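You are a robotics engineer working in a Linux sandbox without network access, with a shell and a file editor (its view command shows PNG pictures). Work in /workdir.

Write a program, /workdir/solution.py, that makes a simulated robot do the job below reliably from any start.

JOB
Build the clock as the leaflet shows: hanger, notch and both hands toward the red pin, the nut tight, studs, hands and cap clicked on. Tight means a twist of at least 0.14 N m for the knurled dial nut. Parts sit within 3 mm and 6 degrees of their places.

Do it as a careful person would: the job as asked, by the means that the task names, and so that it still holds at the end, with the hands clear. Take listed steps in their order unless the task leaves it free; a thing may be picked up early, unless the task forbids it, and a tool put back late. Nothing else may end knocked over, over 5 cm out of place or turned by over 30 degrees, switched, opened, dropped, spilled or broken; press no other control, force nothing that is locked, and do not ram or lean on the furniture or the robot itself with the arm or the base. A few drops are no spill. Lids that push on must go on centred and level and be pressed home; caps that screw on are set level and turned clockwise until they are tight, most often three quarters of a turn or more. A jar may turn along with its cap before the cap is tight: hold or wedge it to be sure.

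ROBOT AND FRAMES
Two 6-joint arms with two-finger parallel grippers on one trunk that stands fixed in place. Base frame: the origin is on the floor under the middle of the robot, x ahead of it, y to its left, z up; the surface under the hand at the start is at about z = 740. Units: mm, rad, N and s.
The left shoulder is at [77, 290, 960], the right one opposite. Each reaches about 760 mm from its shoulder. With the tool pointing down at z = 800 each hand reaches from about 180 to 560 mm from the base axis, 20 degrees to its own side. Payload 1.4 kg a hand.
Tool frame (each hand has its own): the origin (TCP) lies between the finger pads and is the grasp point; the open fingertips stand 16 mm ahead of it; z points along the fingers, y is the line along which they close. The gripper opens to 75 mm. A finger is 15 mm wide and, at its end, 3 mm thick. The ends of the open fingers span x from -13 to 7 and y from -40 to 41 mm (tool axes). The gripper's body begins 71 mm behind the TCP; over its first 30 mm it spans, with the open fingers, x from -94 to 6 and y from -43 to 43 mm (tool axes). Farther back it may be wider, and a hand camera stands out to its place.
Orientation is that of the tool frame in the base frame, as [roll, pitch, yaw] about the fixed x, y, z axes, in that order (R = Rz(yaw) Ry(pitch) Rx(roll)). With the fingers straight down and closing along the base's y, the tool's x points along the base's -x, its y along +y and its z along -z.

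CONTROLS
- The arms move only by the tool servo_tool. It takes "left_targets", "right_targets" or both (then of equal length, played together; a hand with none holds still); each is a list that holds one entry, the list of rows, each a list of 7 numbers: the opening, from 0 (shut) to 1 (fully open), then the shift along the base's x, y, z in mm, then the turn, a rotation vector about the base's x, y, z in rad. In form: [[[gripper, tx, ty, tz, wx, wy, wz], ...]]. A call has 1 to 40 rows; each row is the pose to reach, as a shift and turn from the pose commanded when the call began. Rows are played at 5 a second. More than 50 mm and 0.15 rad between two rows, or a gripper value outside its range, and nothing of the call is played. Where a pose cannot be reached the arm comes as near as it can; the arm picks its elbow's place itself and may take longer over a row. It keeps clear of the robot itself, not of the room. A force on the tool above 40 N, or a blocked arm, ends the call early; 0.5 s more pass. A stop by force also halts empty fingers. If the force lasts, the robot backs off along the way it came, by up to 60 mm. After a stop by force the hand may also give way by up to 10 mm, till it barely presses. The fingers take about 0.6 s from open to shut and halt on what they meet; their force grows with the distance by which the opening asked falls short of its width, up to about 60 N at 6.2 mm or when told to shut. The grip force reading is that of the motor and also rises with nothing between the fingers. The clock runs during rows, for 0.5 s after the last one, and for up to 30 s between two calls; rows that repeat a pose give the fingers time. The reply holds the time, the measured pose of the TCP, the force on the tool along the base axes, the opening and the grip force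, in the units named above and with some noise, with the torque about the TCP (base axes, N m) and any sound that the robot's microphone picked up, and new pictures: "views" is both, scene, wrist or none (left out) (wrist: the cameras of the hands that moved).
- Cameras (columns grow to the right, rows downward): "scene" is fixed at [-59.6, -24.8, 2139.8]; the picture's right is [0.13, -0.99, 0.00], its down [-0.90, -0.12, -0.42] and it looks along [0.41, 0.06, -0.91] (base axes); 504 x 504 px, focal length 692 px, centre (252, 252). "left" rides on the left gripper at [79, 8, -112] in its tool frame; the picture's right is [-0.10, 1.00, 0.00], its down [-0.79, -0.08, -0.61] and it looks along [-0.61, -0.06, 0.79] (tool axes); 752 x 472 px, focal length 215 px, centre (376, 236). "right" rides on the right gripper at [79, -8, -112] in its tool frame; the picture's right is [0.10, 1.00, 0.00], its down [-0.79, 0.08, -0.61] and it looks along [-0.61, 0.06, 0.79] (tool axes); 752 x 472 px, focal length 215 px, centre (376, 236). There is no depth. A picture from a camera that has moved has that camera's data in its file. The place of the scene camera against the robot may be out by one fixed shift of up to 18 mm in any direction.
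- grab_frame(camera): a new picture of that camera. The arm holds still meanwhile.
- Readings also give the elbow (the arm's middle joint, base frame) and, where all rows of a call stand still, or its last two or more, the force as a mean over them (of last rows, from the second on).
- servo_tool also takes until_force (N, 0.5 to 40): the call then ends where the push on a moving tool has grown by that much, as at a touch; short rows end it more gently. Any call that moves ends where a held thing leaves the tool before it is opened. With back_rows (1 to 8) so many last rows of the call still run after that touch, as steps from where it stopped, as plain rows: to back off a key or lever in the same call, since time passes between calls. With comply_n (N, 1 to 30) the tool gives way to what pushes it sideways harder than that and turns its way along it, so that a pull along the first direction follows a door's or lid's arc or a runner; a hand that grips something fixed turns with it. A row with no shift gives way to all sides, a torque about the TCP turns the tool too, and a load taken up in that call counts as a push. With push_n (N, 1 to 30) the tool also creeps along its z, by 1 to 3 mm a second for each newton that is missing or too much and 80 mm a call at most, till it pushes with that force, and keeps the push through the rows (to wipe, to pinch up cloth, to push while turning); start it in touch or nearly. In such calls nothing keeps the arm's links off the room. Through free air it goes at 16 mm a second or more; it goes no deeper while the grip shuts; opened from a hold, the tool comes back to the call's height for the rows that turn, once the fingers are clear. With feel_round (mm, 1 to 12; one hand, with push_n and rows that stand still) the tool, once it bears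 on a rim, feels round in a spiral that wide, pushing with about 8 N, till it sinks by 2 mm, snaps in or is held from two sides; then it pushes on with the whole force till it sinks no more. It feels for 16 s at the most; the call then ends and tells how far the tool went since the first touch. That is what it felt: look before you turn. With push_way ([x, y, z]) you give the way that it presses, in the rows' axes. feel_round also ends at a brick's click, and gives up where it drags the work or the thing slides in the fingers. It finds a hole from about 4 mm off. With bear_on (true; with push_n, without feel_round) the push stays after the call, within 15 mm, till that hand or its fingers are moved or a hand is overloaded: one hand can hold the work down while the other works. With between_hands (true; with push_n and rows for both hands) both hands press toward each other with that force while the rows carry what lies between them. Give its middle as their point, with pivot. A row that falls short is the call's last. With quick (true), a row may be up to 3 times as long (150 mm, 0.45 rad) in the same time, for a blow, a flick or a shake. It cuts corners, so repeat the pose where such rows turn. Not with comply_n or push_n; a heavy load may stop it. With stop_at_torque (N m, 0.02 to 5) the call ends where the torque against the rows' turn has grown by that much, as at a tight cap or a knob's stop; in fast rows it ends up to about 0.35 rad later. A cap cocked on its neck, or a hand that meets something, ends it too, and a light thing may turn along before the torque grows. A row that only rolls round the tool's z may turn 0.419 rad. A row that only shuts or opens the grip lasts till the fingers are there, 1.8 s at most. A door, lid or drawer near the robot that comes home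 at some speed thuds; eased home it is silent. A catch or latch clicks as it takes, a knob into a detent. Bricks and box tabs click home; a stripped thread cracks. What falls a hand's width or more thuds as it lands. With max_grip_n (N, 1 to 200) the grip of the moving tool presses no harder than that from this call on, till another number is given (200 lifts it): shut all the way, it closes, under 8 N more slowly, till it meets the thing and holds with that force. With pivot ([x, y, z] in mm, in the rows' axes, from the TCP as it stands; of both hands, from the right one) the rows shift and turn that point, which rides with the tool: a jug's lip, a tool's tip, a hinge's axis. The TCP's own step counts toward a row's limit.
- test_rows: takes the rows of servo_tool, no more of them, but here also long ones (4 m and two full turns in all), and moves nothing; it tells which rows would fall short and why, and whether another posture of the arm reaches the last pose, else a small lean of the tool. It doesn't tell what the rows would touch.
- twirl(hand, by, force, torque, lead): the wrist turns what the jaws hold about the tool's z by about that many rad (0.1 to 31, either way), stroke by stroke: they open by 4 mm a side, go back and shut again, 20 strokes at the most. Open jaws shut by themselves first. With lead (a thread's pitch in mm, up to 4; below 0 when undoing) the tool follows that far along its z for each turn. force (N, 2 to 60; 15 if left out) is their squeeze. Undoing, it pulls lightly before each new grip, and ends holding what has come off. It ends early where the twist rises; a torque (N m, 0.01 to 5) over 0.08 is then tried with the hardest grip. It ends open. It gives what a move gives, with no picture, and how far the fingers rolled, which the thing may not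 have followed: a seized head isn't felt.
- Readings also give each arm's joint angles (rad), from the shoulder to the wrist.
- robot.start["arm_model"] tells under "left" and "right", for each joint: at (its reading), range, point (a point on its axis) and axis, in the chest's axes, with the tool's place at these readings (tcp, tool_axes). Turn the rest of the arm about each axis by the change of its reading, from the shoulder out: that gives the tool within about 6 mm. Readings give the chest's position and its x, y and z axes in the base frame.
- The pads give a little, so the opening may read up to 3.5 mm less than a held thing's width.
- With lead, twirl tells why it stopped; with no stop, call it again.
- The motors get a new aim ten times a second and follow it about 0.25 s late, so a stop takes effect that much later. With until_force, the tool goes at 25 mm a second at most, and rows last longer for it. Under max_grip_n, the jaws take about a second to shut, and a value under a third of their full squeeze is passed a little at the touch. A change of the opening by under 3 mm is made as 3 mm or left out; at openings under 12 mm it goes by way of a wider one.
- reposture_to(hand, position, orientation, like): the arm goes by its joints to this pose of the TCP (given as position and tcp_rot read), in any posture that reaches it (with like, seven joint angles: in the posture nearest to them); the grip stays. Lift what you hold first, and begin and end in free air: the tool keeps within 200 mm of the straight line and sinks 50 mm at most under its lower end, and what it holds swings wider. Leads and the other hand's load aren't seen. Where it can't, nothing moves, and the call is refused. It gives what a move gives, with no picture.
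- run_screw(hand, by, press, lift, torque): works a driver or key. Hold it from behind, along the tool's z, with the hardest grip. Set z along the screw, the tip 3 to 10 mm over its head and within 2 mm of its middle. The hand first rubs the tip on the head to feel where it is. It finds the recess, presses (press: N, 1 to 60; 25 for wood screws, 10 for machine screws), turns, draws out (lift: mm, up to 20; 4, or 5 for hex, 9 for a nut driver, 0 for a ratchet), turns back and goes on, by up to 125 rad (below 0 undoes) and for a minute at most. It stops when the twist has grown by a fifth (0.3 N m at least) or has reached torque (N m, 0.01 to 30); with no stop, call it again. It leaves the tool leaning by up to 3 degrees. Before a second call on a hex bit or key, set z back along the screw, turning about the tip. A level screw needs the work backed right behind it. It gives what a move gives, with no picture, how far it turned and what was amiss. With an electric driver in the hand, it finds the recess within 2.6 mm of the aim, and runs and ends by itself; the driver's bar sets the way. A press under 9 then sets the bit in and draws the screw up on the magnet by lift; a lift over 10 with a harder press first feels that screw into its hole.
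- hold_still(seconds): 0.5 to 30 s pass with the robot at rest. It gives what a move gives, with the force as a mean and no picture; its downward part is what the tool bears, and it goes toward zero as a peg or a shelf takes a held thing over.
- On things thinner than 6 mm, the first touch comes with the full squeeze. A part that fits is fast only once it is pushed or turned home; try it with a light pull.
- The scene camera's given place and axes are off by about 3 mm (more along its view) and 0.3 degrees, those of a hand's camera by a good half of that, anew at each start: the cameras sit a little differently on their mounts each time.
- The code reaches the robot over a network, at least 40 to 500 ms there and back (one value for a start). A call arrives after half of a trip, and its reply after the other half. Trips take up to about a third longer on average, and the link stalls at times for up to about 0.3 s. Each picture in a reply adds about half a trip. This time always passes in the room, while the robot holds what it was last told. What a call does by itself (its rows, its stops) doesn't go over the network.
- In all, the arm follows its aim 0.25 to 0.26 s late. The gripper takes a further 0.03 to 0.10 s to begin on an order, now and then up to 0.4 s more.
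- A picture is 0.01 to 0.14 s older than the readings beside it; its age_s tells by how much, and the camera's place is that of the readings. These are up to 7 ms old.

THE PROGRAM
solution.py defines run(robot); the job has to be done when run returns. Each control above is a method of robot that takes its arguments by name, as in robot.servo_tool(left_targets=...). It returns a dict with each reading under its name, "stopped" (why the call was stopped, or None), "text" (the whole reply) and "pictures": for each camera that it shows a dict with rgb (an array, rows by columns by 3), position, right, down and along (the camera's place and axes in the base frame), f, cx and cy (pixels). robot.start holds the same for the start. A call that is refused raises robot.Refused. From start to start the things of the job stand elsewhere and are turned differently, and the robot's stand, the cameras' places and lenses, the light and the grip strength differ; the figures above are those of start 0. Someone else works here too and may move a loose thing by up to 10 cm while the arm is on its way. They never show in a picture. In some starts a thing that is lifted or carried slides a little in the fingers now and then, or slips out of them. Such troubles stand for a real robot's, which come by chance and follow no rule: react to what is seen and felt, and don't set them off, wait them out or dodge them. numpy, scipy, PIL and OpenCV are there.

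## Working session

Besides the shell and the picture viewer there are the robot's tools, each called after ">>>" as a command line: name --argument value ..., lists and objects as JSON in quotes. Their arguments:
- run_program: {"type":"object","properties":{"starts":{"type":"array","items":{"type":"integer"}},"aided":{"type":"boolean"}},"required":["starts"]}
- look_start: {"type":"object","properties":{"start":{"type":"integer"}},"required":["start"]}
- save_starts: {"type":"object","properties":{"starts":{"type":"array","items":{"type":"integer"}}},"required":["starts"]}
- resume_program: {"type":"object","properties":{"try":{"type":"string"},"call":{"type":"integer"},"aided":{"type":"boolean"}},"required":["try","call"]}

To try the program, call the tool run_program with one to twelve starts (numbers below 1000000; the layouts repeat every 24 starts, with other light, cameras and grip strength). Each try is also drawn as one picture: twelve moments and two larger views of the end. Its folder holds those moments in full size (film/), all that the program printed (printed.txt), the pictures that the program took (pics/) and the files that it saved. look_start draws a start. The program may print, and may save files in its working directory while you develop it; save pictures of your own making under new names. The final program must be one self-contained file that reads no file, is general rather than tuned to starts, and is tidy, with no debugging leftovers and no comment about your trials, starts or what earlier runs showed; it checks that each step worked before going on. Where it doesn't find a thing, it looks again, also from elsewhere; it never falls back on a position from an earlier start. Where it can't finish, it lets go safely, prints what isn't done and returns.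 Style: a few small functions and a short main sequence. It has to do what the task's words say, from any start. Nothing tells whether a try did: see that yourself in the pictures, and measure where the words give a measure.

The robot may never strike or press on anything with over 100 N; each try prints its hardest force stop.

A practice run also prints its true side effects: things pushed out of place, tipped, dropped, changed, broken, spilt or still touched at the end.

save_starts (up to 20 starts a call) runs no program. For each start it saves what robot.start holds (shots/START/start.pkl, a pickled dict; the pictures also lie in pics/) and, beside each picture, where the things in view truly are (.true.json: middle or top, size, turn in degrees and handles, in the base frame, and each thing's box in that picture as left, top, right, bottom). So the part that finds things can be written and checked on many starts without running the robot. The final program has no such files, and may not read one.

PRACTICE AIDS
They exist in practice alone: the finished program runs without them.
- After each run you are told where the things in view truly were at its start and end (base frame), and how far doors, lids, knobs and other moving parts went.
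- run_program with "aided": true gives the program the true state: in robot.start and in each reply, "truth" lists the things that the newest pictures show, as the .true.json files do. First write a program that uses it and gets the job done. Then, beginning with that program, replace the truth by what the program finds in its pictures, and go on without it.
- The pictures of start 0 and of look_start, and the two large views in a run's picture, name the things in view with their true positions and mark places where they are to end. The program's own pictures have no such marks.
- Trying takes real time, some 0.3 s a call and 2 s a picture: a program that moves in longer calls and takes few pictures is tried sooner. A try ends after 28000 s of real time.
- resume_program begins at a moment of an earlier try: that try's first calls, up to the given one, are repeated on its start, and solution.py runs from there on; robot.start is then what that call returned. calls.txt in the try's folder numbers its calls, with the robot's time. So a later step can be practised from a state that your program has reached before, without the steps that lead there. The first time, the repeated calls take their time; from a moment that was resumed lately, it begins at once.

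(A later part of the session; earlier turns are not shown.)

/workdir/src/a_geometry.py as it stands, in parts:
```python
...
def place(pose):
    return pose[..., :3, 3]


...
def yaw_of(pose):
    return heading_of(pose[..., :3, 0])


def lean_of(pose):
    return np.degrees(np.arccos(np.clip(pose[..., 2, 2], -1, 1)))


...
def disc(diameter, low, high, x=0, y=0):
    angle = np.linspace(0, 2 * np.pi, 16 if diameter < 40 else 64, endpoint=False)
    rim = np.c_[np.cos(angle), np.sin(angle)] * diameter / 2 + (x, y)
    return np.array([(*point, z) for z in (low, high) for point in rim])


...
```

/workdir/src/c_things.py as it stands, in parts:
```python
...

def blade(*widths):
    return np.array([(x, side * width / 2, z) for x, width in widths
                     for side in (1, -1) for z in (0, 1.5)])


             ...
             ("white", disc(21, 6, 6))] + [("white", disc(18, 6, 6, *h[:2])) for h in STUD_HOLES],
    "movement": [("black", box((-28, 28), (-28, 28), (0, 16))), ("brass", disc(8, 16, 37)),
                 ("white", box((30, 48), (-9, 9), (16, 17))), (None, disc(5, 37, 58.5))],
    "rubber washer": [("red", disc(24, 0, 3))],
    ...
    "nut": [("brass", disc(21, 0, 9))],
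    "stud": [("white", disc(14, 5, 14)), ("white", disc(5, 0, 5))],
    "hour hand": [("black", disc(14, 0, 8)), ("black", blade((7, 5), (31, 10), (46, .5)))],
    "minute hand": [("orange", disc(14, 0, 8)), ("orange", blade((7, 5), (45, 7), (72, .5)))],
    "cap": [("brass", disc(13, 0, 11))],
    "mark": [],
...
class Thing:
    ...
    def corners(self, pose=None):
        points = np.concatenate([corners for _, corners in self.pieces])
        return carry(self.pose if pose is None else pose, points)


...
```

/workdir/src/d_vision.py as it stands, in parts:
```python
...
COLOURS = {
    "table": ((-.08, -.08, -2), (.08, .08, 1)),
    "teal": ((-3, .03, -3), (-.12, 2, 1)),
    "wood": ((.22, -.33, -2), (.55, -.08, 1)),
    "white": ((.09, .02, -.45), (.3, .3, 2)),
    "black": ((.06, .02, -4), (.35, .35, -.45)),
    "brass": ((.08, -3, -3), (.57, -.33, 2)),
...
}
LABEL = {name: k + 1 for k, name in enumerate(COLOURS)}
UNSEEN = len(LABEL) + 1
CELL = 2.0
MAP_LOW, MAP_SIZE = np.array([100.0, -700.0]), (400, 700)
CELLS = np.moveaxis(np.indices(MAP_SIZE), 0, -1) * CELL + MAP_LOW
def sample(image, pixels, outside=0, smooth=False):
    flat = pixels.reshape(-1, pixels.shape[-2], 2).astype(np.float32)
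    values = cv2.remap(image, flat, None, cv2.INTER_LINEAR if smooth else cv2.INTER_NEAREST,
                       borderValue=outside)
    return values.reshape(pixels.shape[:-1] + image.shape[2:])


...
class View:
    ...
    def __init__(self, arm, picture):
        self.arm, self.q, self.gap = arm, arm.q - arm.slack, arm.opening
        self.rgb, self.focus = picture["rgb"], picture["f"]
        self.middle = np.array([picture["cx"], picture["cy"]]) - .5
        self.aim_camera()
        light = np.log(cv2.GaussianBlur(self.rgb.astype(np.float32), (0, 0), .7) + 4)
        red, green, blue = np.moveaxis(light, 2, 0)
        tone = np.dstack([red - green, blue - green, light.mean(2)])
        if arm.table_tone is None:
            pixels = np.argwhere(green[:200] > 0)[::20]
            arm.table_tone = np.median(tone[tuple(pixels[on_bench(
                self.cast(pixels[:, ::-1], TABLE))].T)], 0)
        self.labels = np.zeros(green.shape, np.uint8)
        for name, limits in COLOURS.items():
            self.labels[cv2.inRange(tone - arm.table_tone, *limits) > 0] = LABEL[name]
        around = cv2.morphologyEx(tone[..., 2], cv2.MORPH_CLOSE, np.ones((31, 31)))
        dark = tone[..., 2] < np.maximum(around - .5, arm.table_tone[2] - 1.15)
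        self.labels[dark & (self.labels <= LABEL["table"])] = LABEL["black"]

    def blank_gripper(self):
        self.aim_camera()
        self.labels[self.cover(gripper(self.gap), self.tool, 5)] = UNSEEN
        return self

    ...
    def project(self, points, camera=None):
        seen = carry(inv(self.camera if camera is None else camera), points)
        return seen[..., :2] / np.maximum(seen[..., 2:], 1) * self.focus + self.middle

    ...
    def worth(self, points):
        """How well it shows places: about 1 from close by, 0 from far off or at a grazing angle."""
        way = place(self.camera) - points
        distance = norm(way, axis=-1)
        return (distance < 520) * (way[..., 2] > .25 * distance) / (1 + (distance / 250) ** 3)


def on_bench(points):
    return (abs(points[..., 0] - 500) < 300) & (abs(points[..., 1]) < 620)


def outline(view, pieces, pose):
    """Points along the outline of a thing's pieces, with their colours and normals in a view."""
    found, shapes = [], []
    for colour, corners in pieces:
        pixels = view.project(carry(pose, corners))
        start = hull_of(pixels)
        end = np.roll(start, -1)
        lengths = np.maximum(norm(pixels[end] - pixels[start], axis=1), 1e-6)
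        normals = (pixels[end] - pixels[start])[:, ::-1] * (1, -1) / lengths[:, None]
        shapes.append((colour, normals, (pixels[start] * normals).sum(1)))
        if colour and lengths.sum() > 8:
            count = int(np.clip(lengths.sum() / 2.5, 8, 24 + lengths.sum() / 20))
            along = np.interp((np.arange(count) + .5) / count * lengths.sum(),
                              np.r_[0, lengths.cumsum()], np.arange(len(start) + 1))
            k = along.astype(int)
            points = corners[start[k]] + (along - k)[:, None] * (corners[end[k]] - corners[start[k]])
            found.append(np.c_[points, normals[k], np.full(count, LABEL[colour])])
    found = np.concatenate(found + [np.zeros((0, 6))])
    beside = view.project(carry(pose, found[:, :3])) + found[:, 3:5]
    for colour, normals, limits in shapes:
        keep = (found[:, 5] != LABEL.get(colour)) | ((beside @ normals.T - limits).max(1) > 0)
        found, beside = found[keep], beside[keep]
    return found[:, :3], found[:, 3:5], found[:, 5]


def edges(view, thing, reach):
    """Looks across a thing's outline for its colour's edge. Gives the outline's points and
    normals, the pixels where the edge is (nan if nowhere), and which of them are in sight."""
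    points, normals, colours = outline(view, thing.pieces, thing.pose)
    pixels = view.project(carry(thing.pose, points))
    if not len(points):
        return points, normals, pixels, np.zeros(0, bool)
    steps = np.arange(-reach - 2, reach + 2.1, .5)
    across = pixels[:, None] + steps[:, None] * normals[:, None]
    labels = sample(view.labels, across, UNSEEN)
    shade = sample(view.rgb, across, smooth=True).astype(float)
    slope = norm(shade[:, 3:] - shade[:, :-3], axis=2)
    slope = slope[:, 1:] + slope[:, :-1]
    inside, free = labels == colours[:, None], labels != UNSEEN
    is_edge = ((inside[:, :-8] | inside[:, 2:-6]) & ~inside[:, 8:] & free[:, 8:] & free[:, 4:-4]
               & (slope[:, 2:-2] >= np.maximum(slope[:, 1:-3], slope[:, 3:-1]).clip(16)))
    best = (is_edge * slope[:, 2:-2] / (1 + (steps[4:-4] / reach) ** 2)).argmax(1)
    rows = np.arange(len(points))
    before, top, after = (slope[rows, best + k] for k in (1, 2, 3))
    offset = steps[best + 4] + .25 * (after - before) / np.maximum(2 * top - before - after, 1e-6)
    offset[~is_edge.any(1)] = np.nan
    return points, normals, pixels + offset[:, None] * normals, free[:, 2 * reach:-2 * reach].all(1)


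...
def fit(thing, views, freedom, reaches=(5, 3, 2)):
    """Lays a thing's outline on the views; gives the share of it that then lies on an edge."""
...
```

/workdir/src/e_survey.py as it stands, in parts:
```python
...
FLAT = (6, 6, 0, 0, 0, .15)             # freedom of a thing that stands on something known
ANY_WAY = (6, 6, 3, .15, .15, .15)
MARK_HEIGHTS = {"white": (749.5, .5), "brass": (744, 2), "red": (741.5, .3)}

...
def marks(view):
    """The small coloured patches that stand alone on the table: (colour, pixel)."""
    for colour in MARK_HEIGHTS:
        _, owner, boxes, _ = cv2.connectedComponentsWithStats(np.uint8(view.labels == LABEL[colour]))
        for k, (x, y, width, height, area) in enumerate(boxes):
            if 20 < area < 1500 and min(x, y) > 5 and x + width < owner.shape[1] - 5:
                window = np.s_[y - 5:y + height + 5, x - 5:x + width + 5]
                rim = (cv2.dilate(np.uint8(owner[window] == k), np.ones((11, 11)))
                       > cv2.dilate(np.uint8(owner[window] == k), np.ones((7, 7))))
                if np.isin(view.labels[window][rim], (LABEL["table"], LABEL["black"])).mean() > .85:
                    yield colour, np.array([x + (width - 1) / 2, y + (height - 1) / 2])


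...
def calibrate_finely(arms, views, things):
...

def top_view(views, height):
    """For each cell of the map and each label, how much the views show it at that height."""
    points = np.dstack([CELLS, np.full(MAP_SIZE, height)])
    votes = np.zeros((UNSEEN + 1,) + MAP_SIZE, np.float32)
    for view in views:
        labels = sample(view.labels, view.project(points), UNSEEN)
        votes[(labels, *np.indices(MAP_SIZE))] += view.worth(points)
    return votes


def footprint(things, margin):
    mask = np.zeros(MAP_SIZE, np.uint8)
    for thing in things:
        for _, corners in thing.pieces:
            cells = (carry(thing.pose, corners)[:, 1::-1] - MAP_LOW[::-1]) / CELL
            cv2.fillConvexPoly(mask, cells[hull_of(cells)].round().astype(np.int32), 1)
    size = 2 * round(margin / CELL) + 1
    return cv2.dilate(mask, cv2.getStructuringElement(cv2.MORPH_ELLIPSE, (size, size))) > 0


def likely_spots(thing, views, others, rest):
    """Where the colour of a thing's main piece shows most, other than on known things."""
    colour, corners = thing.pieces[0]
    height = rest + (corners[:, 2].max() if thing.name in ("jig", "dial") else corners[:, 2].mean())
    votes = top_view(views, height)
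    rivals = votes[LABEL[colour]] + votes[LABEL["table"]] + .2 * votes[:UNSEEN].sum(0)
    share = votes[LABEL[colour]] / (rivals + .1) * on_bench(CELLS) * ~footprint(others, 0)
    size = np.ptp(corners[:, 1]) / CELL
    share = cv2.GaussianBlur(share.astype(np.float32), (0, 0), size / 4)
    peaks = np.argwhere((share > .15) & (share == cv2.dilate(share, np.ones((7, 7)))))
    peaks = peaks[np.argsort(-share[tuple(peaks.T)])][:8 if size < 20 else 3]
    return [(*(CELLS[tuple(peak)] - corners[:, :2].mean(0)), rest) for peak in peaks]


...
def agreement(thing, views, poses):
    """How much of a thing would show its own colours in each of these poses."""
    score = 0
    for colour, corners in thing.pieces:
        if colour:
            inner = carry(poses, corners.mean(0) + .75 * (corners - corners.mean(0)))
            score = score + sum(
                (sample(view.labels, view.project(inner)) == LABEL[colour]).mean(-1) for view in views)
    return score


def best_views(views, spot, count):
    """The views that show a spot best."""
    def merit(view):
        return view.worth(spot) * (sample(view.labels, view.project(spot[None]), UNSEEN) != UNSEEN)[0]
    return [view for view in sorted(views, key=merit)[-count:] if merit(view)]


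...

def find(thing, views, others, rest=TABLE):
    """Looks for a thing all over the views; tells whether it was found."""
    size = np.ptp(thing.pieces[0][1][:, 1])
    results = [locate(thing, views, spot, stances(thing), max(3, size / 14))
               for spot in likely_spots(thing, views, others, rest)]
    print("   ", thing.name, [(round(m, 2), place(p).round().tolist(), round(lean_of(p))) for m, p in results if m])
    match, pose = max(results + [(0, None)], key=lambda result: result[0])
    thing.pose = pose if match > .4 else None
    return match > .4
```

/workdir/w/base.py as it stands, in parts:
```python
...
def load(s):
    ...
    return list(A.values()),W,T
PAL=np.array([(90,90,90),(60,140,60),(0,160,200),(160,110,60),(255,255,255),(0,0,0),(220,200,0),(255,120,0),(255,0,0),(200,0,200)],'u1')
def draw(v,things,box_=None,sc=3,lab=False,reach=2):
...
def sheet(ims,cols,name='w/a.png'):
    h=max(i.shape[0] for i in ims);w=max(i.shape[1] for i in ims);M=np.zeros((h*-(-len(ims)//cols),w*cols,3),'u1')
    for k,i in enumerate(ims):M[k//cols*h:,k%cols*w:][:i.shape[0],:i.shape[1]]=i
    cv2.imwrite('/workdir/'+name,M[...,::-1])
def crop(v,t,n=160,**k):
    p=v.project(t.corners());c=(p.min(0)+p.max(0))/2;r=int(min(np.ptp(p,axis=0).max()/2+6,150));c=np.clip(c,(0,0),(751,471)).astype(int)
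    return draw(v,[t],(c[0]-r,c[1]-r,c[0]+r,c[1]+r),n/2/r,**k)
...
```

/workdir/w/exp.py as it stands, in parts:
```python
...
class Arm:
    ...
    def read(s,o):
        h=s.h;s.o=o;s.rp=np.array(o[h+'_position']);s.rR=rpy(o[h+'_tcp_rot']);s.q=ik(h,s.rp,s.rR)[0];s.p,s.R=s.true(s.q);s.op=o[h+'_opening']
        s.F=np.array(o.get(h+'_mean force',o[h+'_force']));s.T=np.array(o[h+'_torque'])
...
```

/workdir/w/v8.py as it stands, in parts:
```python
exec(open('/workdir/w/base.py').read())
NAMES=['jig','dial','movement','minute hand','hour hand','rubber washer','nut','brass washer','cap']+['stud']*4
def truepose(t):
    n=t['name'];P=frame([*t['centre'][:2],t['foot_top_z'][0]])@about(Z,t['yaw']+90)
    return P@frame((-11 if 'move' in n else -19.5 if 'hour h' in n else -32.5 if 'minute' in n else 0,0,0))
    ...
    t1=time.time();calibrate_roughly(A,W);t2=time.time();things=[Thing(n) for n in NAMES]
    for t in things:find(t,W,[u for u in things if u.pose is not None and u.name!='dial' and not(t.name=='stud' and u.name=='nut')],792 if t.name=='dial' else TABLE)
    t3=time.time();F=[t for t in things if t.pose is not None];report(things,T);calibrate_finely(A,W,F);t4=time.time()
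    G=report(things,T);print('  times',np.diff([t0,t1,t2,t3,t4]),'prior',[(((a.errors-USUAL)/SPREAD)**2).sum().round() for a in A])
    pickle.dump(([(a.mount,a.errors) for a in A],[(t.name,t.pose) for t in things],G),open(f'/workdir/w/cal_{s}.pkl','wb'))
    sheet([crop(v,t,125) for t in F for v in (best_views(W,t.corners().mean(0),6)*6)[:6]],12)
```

View /workdir/w/a.png

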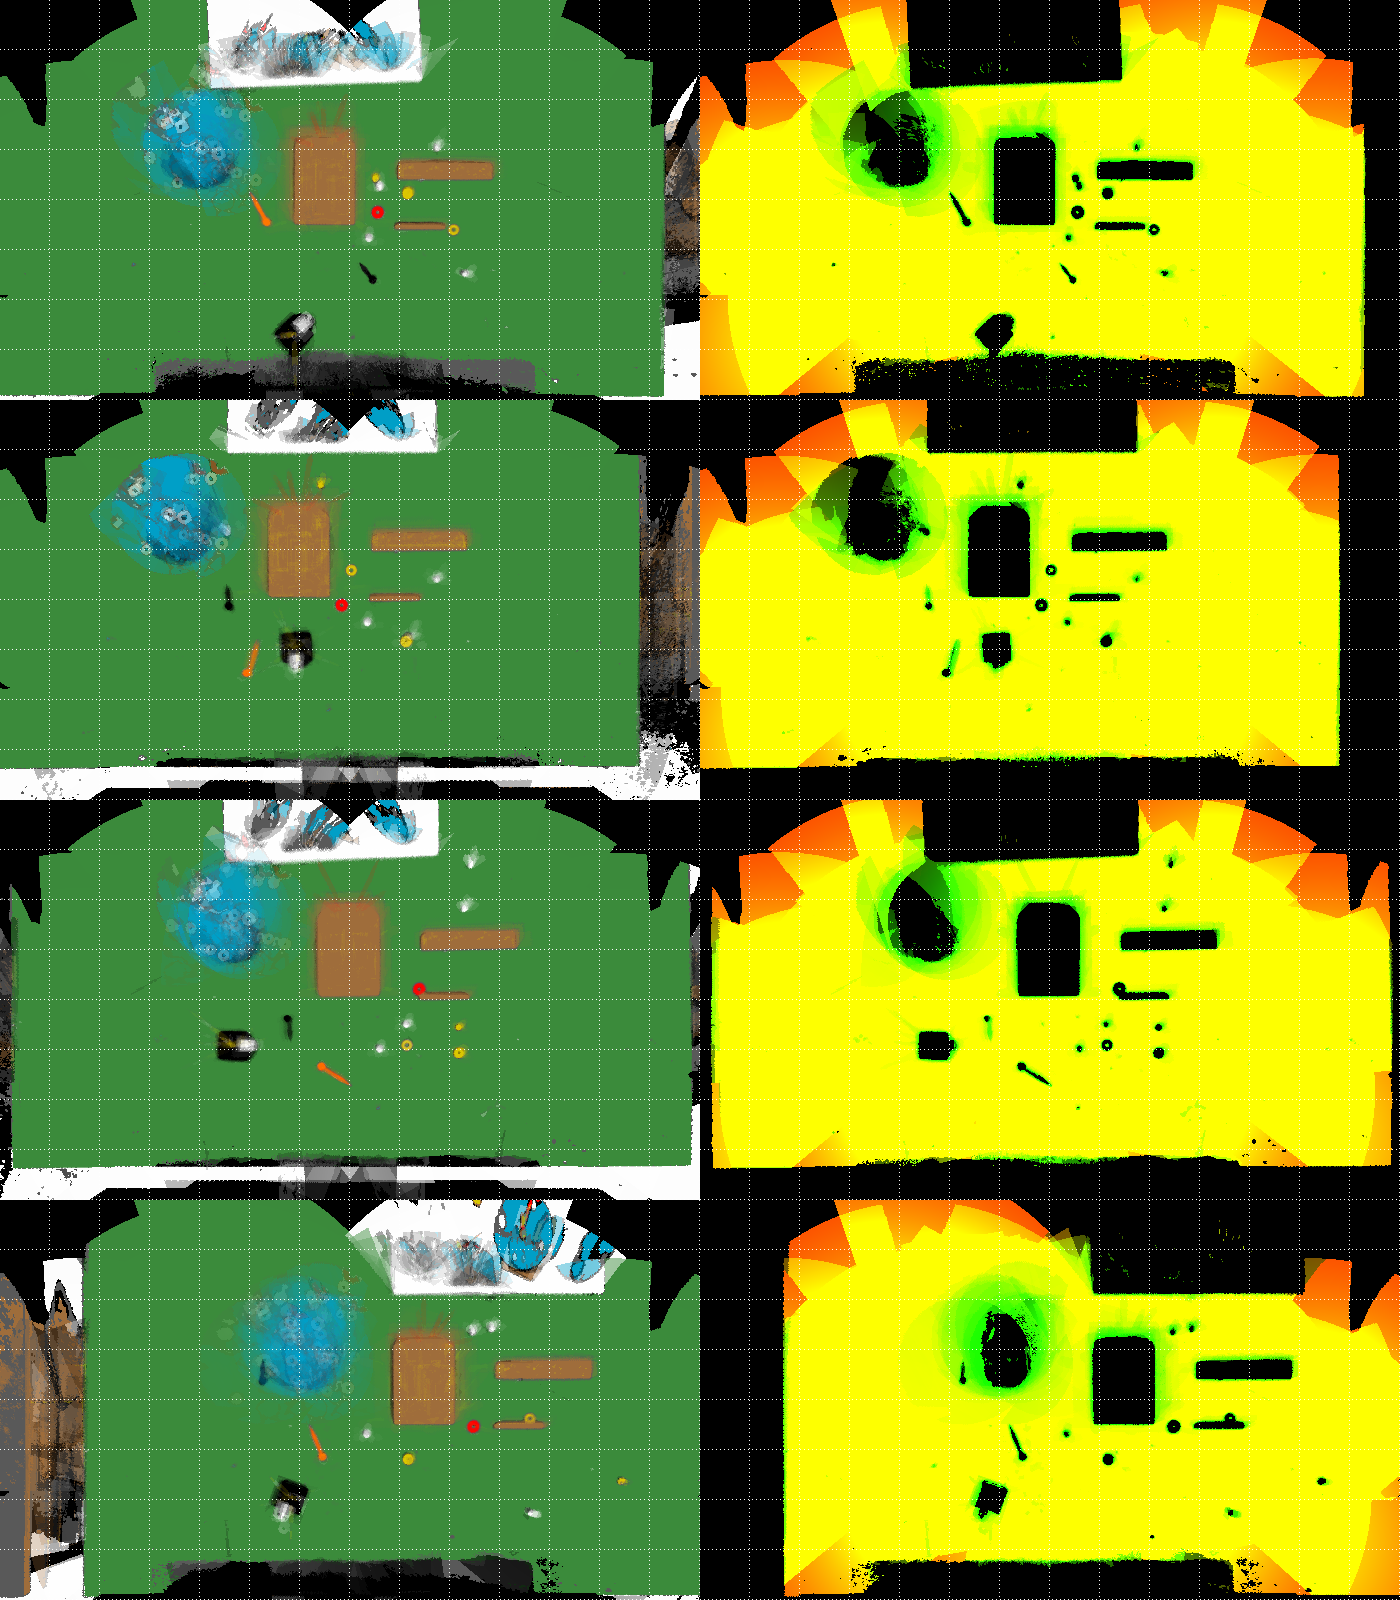

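```bash
cd /workdir && python3 - <<'E'
p='/workdir/src/e_survey.py';s=open(p).read()
s=s.replace('def likely_spots(thing, views, others, rest):','def likely_spots(thing, views, taken, rest):').replace('* ~footprint(others, 0)','* ~taken').replace('other than on known things','other than on cells that are taken')
s=s.replace('def find(thing, views, others, rest=TABLE):','def find(thing, views, taken, rest=TABLE):').replace('likely_spots(thing, views, others, rest)]','likely_spots(thing, views, taken, rest)]')
s=s.replace('[(round(m, 2), place(p).round().tolist(), round(lean_of(p))) for m, p in results if m])','[(round(float(m), 2), *place(p).round().astype(int).tolist(), round(lean_of(p))) for m, p in results if m > .25])')
s=s.replace('''def likely_spots''','''def fixtures(views, jig, dial):
    """Maps of the wooden rack and rail, and of the leaflet."""
    votes = top_view(views, TABLE + 2)
    share = votes / (votes[:UNSEEN].sum(0) + 1e-3)
    covered = (share[LABEL["table"]] < .25) & ~footprint([jig, dial], 12)
    leaflet = covered & (CELLS[..., 0] > jig.corners()[:, 0].max()) & (share[LABEL["teal"]] < .5)
    leaflet = cv2.morphologyEx(np.uint8(leaflet), cv2.MORPH_OPEN, np.ones((9, 31)))
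    leaflet = np.maximum.accumulate(cv2.dilate(leaflet, np.ones((7, 7)))) > 0
    return covered & (share[LABEL["wood"]] > .4), leaflet


def likely_spots''')
open(p,'w').write(s)
p='/workdir/src/c_things.py';s=open(p).read()
s=s.replace('"cap": [("brass", disc(13, 0, 11))]','"cap": [("brass", np.r_[disc(13, 0, 8), disc(7, 11, 11)])]')
open(p,'w').write(s)
p='/workdir/w/v8.py';s=open(p).read()
s=s.replace("""    for t in things:find(t,W,[u for u in things if u.pose is not None and u.name!='dial' and not(t.name=='stud' and u.name=='nut')],792 if t.name=='dial' else TABLE)
""","""    fx=np.zeros(MAP_SIZE,bool)
    for t in things:
        find(t,W,fx|footprint([u for u in things if u.pose is not None and u.name!='dial' and not(t.name=='stud' and u.name=='nut')],0),792 if t.name=='dial' else TABLE)
        if t.name=='dial':wood,fx=fixtures(W,*things[:2])
""").replace("sheet([crop(v,t,125) for t in F for v in (best_views(W,t.corners().mean(0),6)*6)[:6]],12)","sheet([crop(v,t,250,reach=0) for t in F if t.name in('movement','cap','stud') for v in (best_views(W,t.corners().mean(0),6)*6)[:6]],6)")
open(p,'w').write(s)
E
python3 w/v8.py 3
```

```text
== 3
    jig [(0.59, 565, 103, 740, 0)]
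    dial [(0.5, 615, 339, 792, 0)]
    movement [(0.36, 389, 129, 740, 0)]
    minute hand [(0.48, 428, 314, 740, 0), (0.26, 463, 337, 740, 0)]
    hour hand [(0.59, 405, 486, 740, 0)]
    rubber washer [(1.0, 513, -24, 740, 0), (0.26, 756, 311, 740, 0)]
    nut [(0.64, 376, 59, 740, 0), (0.26, 366, -139, 740, 0), (0.49, 414, -107, 740, 0)]
    brass washer [(0.97, 414, -108, 740, 0), (0.37, 369, -138, 740, 0)]
    cap [(0.78, 365, -134, 740, 0)]
    stud [(0.38, 418, 116, 749, 0), (0.95, 472, 10, 740, 0), (0.97, 394, -52, 740, 0), (0.79, 640, -109, 740, 0), (0.75, 628, -242, 747, 90)]
    stud [(0.38, 418, 116, 749, 0), (0.95, 472, 10, 740, 0), (0.79, 640, -109, 740, 0), (0.75, 628, -242, 747, 90)]
    stud [(0.38, 418, 116, 749, 0), (0.79, 640, -109, 740, 0), (0.75, 628, -242, 747, 90)]
    stud [(0.38, 418, 116, 749, 0), (0.75, 628, -242, 747, 90), (0.44, 666, 362, 754, 180)]
MISSING movement
 rms 1.04 dial -1.2 0.4 y0.2; minu -0.3 -1.1 y-1.6; hour 0.5 2.4 y1.0; rubb -0.2 0.2; nut -0.2 0.6; bras -0.1 -0.4; cap -0.9 0.5; stud -0.2 0.6; stud -0.4 0.3; stud 0.9 -1.2; stud 2.1 -2.3 l90 z747
  jig [ -54.25 -234.6   -52.  ] -0.19
MISSING movement
 rms 0.56 dial 0.5 0.7 y-0.0; minu 0.0 1.5 y-0.3; hour -0.6 0.8 y0.5; rubb 0.1 -0.1; nut -0.2 0.2; bras 0.3 -0.8; cap -0.0 -0.5; stud -0.0 -0.3; stud -0.3 -0.1; stud 0.7 -0.8; stud -0.4 -0.7 l100 z749
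  jig [ -53.79 -234.93  -52.  ] 0.0
  times [ 0.26  1.08 10.04  2.5 ] prior [np.float64(16.0), np.float64(17.0)]
```

View /workdir/w/a.png

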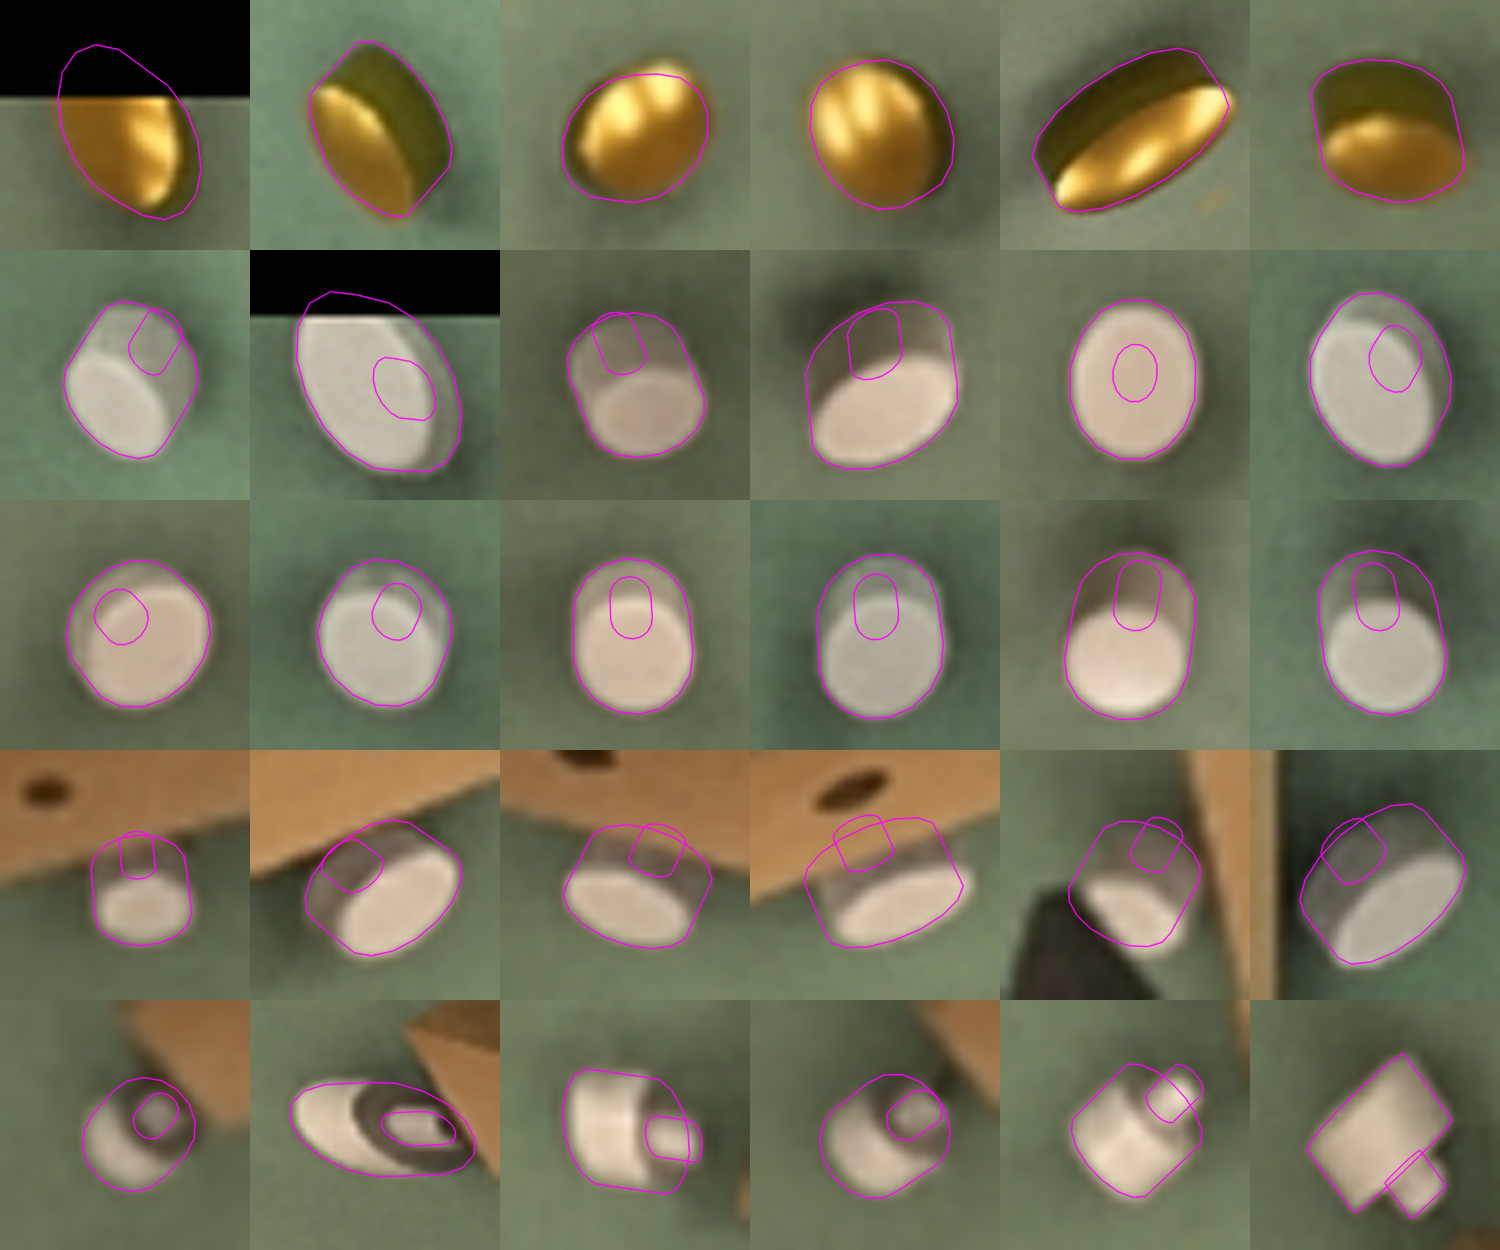

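```bash
cd /workdir && python3 - <<'E'
p='/workdir/src/d_vision.py';s=open(p).read()
s=s.replace('''    "white": ((.09, .02, -.45), (.3, .3, 2)),
    "black": ((.06, .02, -4), (.35, .35, -.45)),''','''    "white": ((.09, .02, -.4), (.3, .3, 2)),
    "grey": ((.08, .01, -1.1), (.3, .3, 2)),
    "black": ((.06, .02, -4), (.35, .35, -.3)),''')
s=s.replace('''LABEL = {name: k + 1 for k, name in enumerate(COLOURS)}
UNSEEN = len(LABEL) + 1''','''LABEL = {name: 2 << k for k, name in enumerate(COLOURS)}
UNSEEN = 1''')
s=s.replace('''np.zeros(green.shape, np.uint8)''','np.zeros(green.shape, np.uint16)').replace("*limits) > 0] = LABEL[name]","*limits) > 0] |= LABEL[name]")
s=s.replace("inside, free = labels == colours[:, None], labels != UNSEEN","inside, free = labels & colours[:, None] > 0, labels != UNSEEN").replace("found[:, 3:5], found[:, 5]\n","found[:, 3:5], found[:, 5].astype(int)\n")
open(p,'w').write(s)
p='/workdir/src/c_things.py';s=open(p).read()
s=s.replace('"stud": [("white", disc(14, 5, 14)), ("white", disc(5, 0, 5))]','"stud": [("grey", disc(14, 5, 14)), ("grey", disc(5, 0, 5))]')
open(p,'w').write(s)
p='/workdir/src/e_survey.py';s=open(p).read()
s=s.replace('np.uint8(view.labels == LABEL[colour])','np.uint8(view.labels & LABEL[colour] > 0)').replace('MARK_HEIGHTS = {"white"','MARK_HEIGHTS = {"grey"')
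a=s.index('def top_view');b=s.index('def footprint')
s=s[:a]+'''def top_view(views, height, *colours):
    """How well the views show each cell of the map at a height, and how much in each colour."""
    points = np.dstack([CELLS, np.full(MAP_SIZE, height)])
    votes = np.zeros((1 + len(colours),) + MAP_SIZE, np.float32)
    for view in views:
        labels = sample(view.labels, view.project(points), UNSEEN)
        votes += view.worth(points) * [labels != UNSEEN, *(labels & LABEL[c] > 0 for c in colours)]
    return votes


'''+s[b:]
s=s.replace('''    votes = top_view(views, TABLE + 2)
    share = votes / (votes[:UNSEEN].sum(0) + 1e-3)
    covered = (share[LABEL["table"]] < .25) & ~footprint([jig, dial], 12)
    leaflet = covered & (CELLS[..., 0] > jig.corners()[:, 0].max()) & (share[LABEL["teal"]] < .5)
''','''    seen, table, wood, teal = top_view(views, TABLE + 2, "table", "wood", "teal")
    covered = (table <= .25 * seen) & ~footprint([jig, dial], 12)
    leaflet = covered & (CELLS[..., 0] > jig.corners()[:, 0].max()) & (teal <= .5 * seen)
''').replace('covered & (share[LABEL["wood"]] > .4), leaflet','covered & (wood > .4 * seen), leaflet')
s=s.replace('''    votes = top_view(views, height)
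    rivals = votes[LABEL[colour]] + votes[LABEL["table"]] + .2 * votes[:UNSEEN].sum(0)
    share = votes[LABEL[colour]] / (rivals + .1) * on_bench(CELLS) * ~taken
''','''    seen, table, own = top_view(views, height, "table", colour)
    share = own / (own + table + .2 * seen + .1) * on_bench(CELLS) * ~taken
''')
s=s.replace("(sample(view.labels, view.project(inner)) == LABEL[colour]).mean(-1) for view in views)","(sample(view.labels, view.project(inner)) & LABEL[colour] > 0).mean(-1) for view in views)")
open(p,'w').write(s)
p='/workdir/w/base.py';s=open(p).read()
s=s.replace("PAL=np.array([(90,90,90),(60,140,60),(0,160,200),(160,110,60),(255,255,255),(0,0,0),(220,200,0),(255,120,0),(255,0,0),(200,0,200)],'u1')","""PAL=np.full((1024,3),(90,60,90),'u1')
for k_,c_ in dict(table=(60,140,60),teal=(0,160,200),wood=(160,110,60),grey=(170,170,170),white=(255,255,255),black=(0,0,0),brass=(220,200,0),orange=(255,120,0),red=(255,0,0)).items():PAL[np.arange(1024)&LABEL[k_]>0]=c_
PAL[LABEL['grey']|LABEL['black']]=70;PAL[1]=(200,0,200)""")
open(p,'w').write(s)
E
cat > w/v10.py <<'E'
__name__='x';exec(open('/workdir/w/v8.py').read())
ims=[]
for s in(3,12):
    A,W,T=load(s);C,TH,G=pickle.load(open(f'w/cal_{s}.pkl','rb'))
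    for a,c in zip(A,C):a.mount,a.errors=c
    for v in W:v.blank_gripper()
    t=Thing('movement',G@truepose([u for u in T if 'move' in u['name']][0]));V=best_views(W,place(t.pose),6);P=t.pose;print(fit(t,V,FLAT),place(inv(P)@t.pose),yaw_of(inv(P)@t.pose))
    ims+=[crop(v,t,300) for v in V[1:]]+[crop(v,t,300,lab=True) for v in V[1:]]
sheet(ims,5)
E
python3 w/v10.py
```

```text
0.4273137505321413 [0.74 0.94 0.  ] -1.2483390932936453
0.4484339190221543 [ 0.25 -0.51  0.  ] 1.1077853561218984
```

View /workdir/w/a.png

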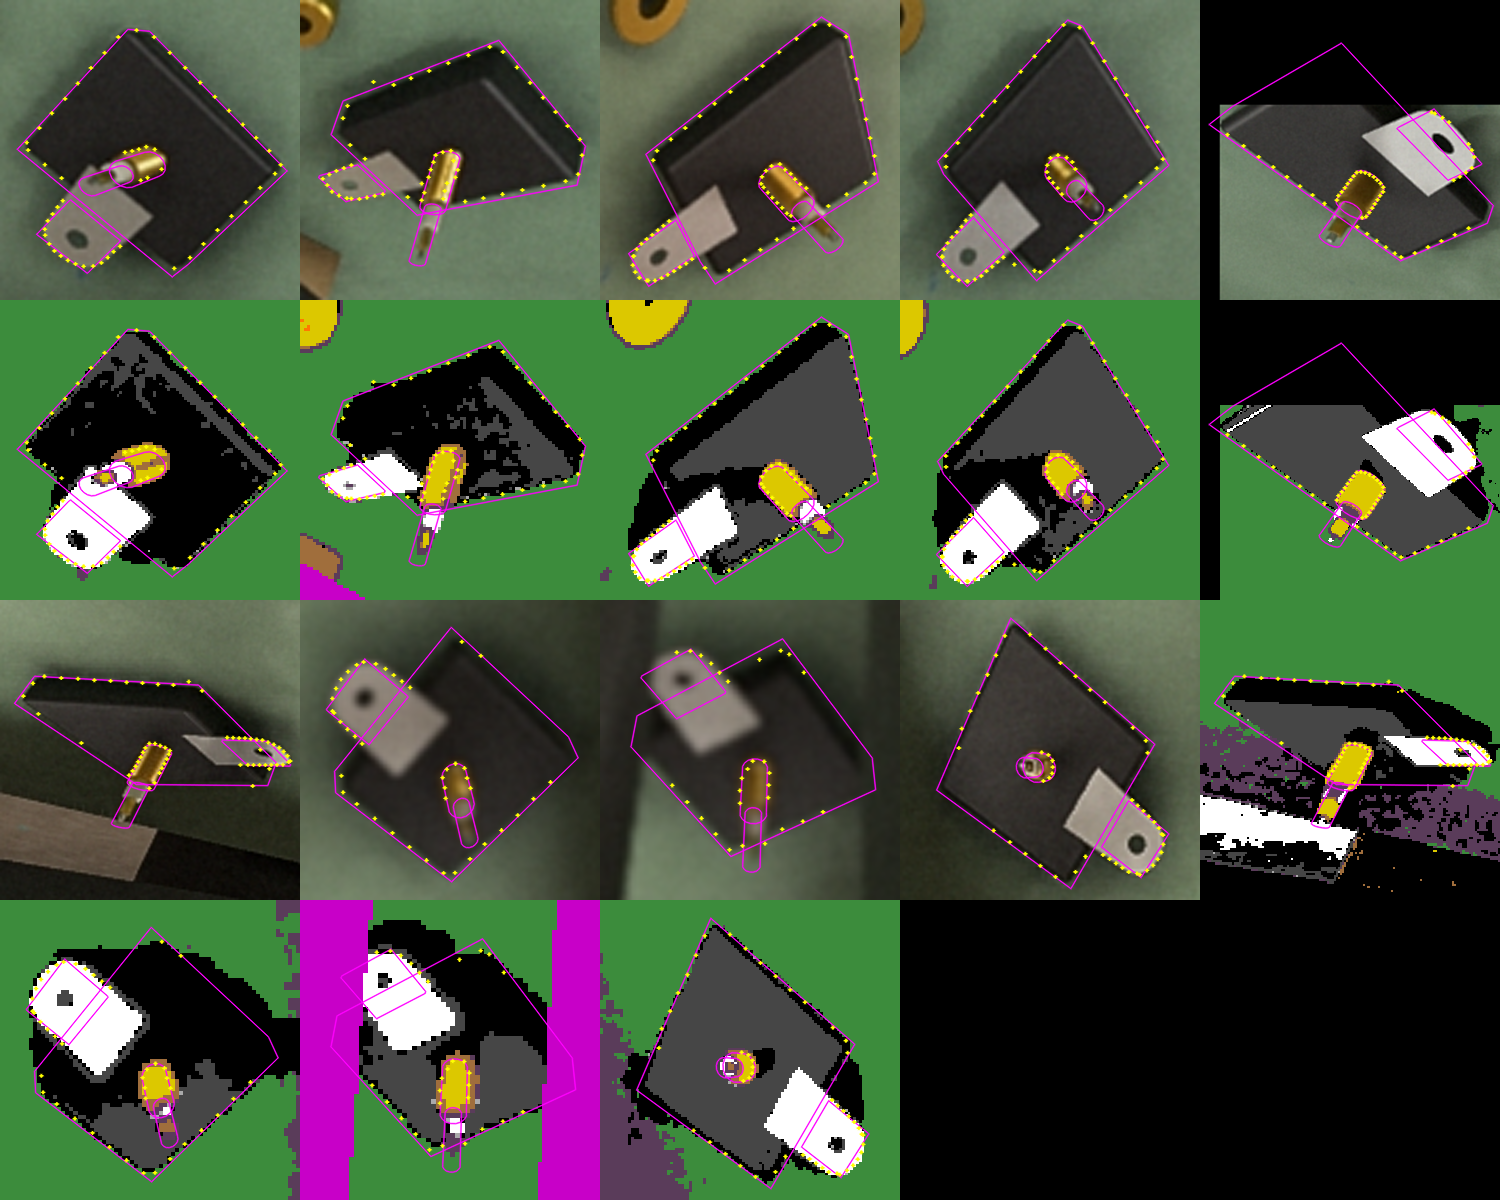

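```bash
cd /workdir && python3 - <<'E'
p='/workdir/src/d_vision.py';s=open(p).read()
s=s.replace('self.labels[dark & (self.labels <= LABEL["table"])] = LABEL["black"]','self.labels[dark & (self.labels <= LABEL["table"])] |= LABEL["black"]')
s=s.replace('''    is_edge = ((inside[:, :-8] | inside[:, 2:-6]) & ~inside[:, 8:] & free[:, 8:] & free[:, 4:-4]
''','''    outside = free & (~inside | (labels & LABEL["table"] > 0))
    is_edge = ((inside[:, :-8] | inside[:, 2:-6]) & outside[:, 8:] & free[:, 4:-4]
''')
open(p,'w').write(s)
p='/workdir/src/c_things.py';s=open(p).read()
s=s.replace('''("black", box((-28, 28), (-28, 28), (0, 16))), ("brass", disc(8, 16, 37)),
                 ("white", box((30, 48), (-9, 9), (16, 17))), (None, disc(5, 37, 58.5))],''','''("black", rounded(box((-28, 28), (-28, 28), (0, 16)), 1.5)),
                 ("white", np.r_[box((15,), (-10, 10), (16, 17)), disc(20, 16, 17, 40)]),
                 ("brass", disc(8, 16, 37)), (None, disc(5, 37, 58.5))],''')
s=s.replace('''def blade(''','''def rounded(corners, cut):
    inward = np.sign(corners.mean(0) - corners) * cut
    return np.concatenate([corners + inward * (1 - axis) for axis in (X, Y, Z)])


def blade(''')
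open(p,'w').write(s)
p='/workdir/src/e_survey.py';s=open(p).read()
s=s.replace('''np.isin(view.labels[window][rim], (LABEL["table"], LABEL["black"])).mean() > .85''','''np.mean(view.labels[window][rim] & LABEL["table"] > 0) > .8''').replace("match > .4","match > .35")
open(p,'w').write(s)
p='/workdir/w/v8.py';s=open(p).read()
a=s.index("    fx=np.zeros");b=s.index("    G=report")
s=s[:a]+'''    for rnd in(0,1):
      fx=np.zeros(MAP_SIZE,bool);things=[Thing(n) for n in NAMES]
      if not rnd:import builtins;print=lambda *a,**k:None
      else:print=builtins.print
      for t in things:
        find(t,W,fx|footprint([u for u in things if u.pose is not None and u.name!='dial' and not(t.name=='stud' and u.name=='nut')],0),792 if t.name=='dial' else TABLE)
        if t.name=='dial':wood,fx=fixtures(W,*things[:2])
      t3=time.time();F=[t for t in things if t.pose is not None];calibrate_finely(A,W,F);t4=time.time()
'''+s[b:s.index("    sheet(")]
open(p,'w').write(s)
E
(python3 w/v8.py 2 3 7 8 11 > w/o1.txt 2>&1 &  python3 w/v8.py 12 18 20 21 22 23 > w/o2.txt 2>&1; wait); cat w/o1.txt w/o2.txt | python3 -c "
import sys,re
out=''
for l in sys.stdin:
    if l.startswith('    '):
        n=l.split('[')[0].strip();L=sorted(eval(l[l.index('['):]),reverse=True);out+=n[:4]+' '+'/'.join(str(x[0]) for x in L[:2])+'; '
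    else:
        if out:print('  ',out);out=''
        print(l,end='')
"
```

```text
== 2
   jig 0.85; dial 0.79; move 0.8; minu 0.82/0.4; hour 0.88/0.48; rubb 1.0; nut 0.94/0.51; bras 0.98/0.55; cap 0.92/0.57; stud 0.97/0.96; stud 0.96/0.93; stud 0.93/0.92; stud 0.92/0.39; 
 rms 0.60 dial -0.0 0.9 y-0.1; move -0.9 0.5 y0.4; minu 0.4 0.6 y0.3; hour 0.6 0.8 y-0.2; rubb -0.6 0.5; nut 0.7 -0.5; bras -0.2 -0.5; cap -0.2 -0.0; stud -0.5 -1.1; stud 0.7 -0.7; stud 0.7 -0.5; stud -0.7 0.2
  jig [ -54.58 -234.8   -52.  ] 0.05
  times [ 0.34  1.   26.46  2.74] prior [np.float64(30.0), np.float64(13.0)]
== 3
   jig 0.81; dial 0.73; move 0.82; minu 0.89/0.35; hour 0.98/0.35; rubb 1.0/0.38; nut 0.96/0.55; bras 0.97/0.34; cap 0.93/0.47; stud 1.0/0.98; stud 0.98/0.81; stud 0.81/0.73; stud 0.73/0.3; 
 rms 0.67 dial 0.3 0.7 y-0.0; move 0.4 0.5 y-0.3; minu -0.1 1.6 y-0.3; hour -0.7 0.9 y0.4; rubb -0.0 0.0; nut -0.3 0.3; bras 0.2 -0.7; cap -0.1 -0.4; stud -0.1 -0.3; stud -0.3 -0.1; stud 0.6 -0.7; stud 0.3 -2.0 l171 z757
  jig [ -53.9  -234.85  -52.  ] 0.01
  times [ 0.54  1.71 22.85  2.89] prior [np.float64(17.0), np.float64(19.0)]
== 7
   jig 0.87; dial 0.8; move 0.83; minu 0.91/0.32; hour 0.99/0.28; rubb 1.0/0.28; nut 0.98/0.64; bras 0.93/0.79; cap 0.95/0.33; stud 1.0/0.98; stud 0.98/0.98; stud 0.98/0.97; stud 0.97; 
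 rms 0.98 dial 0.8 0.8 y-0.1; move -0.3 -0.1 y0.5; minu -0.8 1.1 y0.3; hour -0.4 2.0 y0.5; rubb -0.5 -0.6; nut -0.6 -1.7; bras -0.4 -0.5; cap 1.0 0.9; stud -0.2 0.2; stud 0.2 1.5; stud 0.4 -2.1; stud 0.8 -1.5
  jig [ -53.85 -235.03  -52.  ] -0.01
  times [ 0.26  1.35 22.37  3.3 ] prior [np.float64(24.0), np.float64(15.0)]
== 8
Traceback (most recent call last):
  File "/workdir/w/v8.py", line 32, in <module>Traceback (most recent call last):
  File "<string>", line 6, in <module>
    n=l.split('[')[0].strip();L=sorted(eval(l[l.index('['):]),reverse=True);out+=n[:4]+' '+'/'.join(str(x[0]) for x in L[:2])+'; '
                                       ~~~~^^^^^^^^^^^^^^^^^^
  File "<string>", line 1
    [t for t in things if t.pose is not None];calibrate_finely(A,W,F);t4=time.time()
                                             ^
SyntaxError: invalid syntax
```

```bash
cd /workdir && tail -8 w/o1.txt; cat > w/short.py <<'E'
import sys,re
out=''
for l in sys.stdin:
    if re.match(r'    [a-z ]+ \[',l):
        n=l.split('[')[0].strip();L=sorted(eval(l[l.index('['):]),reverse=True);out+=n[:4]+' '+'/'.join(str(x[0]) for x in L[:2])+'; '
    else:
        if out:print('  ',out);out=''
        if 'times' not in l:print(l,end='')
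E
python3 w/short.py < w/o2.txt
```

```text
                                 ~~~~~^^^^^^^^^^^^^^^^^^^^
  File "/workdir/src/d_vision.py", line 127, in edges
    labels = sample(view.labels, across, UNSEEN)
  File "/workdir/src/d_vision.py", line 26, in sample
    values = cv2.remap(image, flat, None, cv2.INTER_LINEAR if smooth else cv2.INTER_NEAREST,
                       borderValue=outside)
cv2.error: OpenCV(4.12.0) /io/opencv/modules/imgproc/src/imgwarp.cpp:1713: error: (-215:Assertion failed) dst.cols < SHRT_MAX && dst.rows < SHRT_MAX && src.cols < SHRT_MAX && src.rows < SHRT_MAX in function 'remap'

== 12
   jig 0.83; dial 0.83; move 0.7; minu 0.83/0.34; hour 0.92/0.34; rubb 1.0; nut 0.89/0.51; bras 0.92/0.58; cap 0.94/0.37; stud 0.94/0.88; stud 0.88/0.81; stud 0.81/0.78; stud 0.78/0.37; 
 rms 0.55 dial 0.2 1.5 y-0.0; move 0.0 -0.2 y0.3; minu -0.4 0.7 y0.6; hour -0.1 0.1 y0.4; rubb 0.0 -0.2; nut 0.2 -0.0; bras 0.1 0.3; cap 1.0 -0.3; stud -0.4 -0.1; stud -0.9 -0.6; stud 0.4 -1.2; stud -0.1 -0.1 l50 z742
  jig [ -54.25 -234.81  -52.  ] 0.02
== 18
Traceback (most recent call last):
  File "/workdir/w/v8.py", line 32, in <module>
    t3=time.time();F=[t for t in things if t.pose is not None];calibrate_finely(A,W,F);t4=time.time()
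                                                               ~~~~~~~~~~~~~~~~^^^^^^^
  File "/workdir/src/e_survey.py", line 59, in calibrate_finely
    adjust(edge_sightings(views, things, reach), freedom, reach / 2, arms)
           ~~~~~~~~~~~~~~^^^^^^^^^^^^^^^^^^^^^^
  File "/workdir/src/d_vision.py", line 189, in edge_sightings
    points, normals, pixels, _ = edges(view, thing, reach)
                                 ~~~~~^^^^^^^^^^^^^^^^^^^^
  File "/workdir/src/d_vision.py", line 127, in edges
    labels = sample(view.labels, across, UNSEEN)
  File "/workdir/src/d_vision.py", line 26, in sample
    values = cv2.remap(image, flat, None, cv2.INTER_LINEAR if smooth else cv2.INTER_NEAREST,
cv2.error: OpenCV(4.12.0) /io/opencv/modules/imgproc/src/imgwarp.cpp:1713: error: (-215:Assertion failed) dst.cols < SHRT_MAX && dst.rows < SHRT_MAX && src.cols < SHRT_MAX && src.rows < SHRT_MAX in function 'remap'
```

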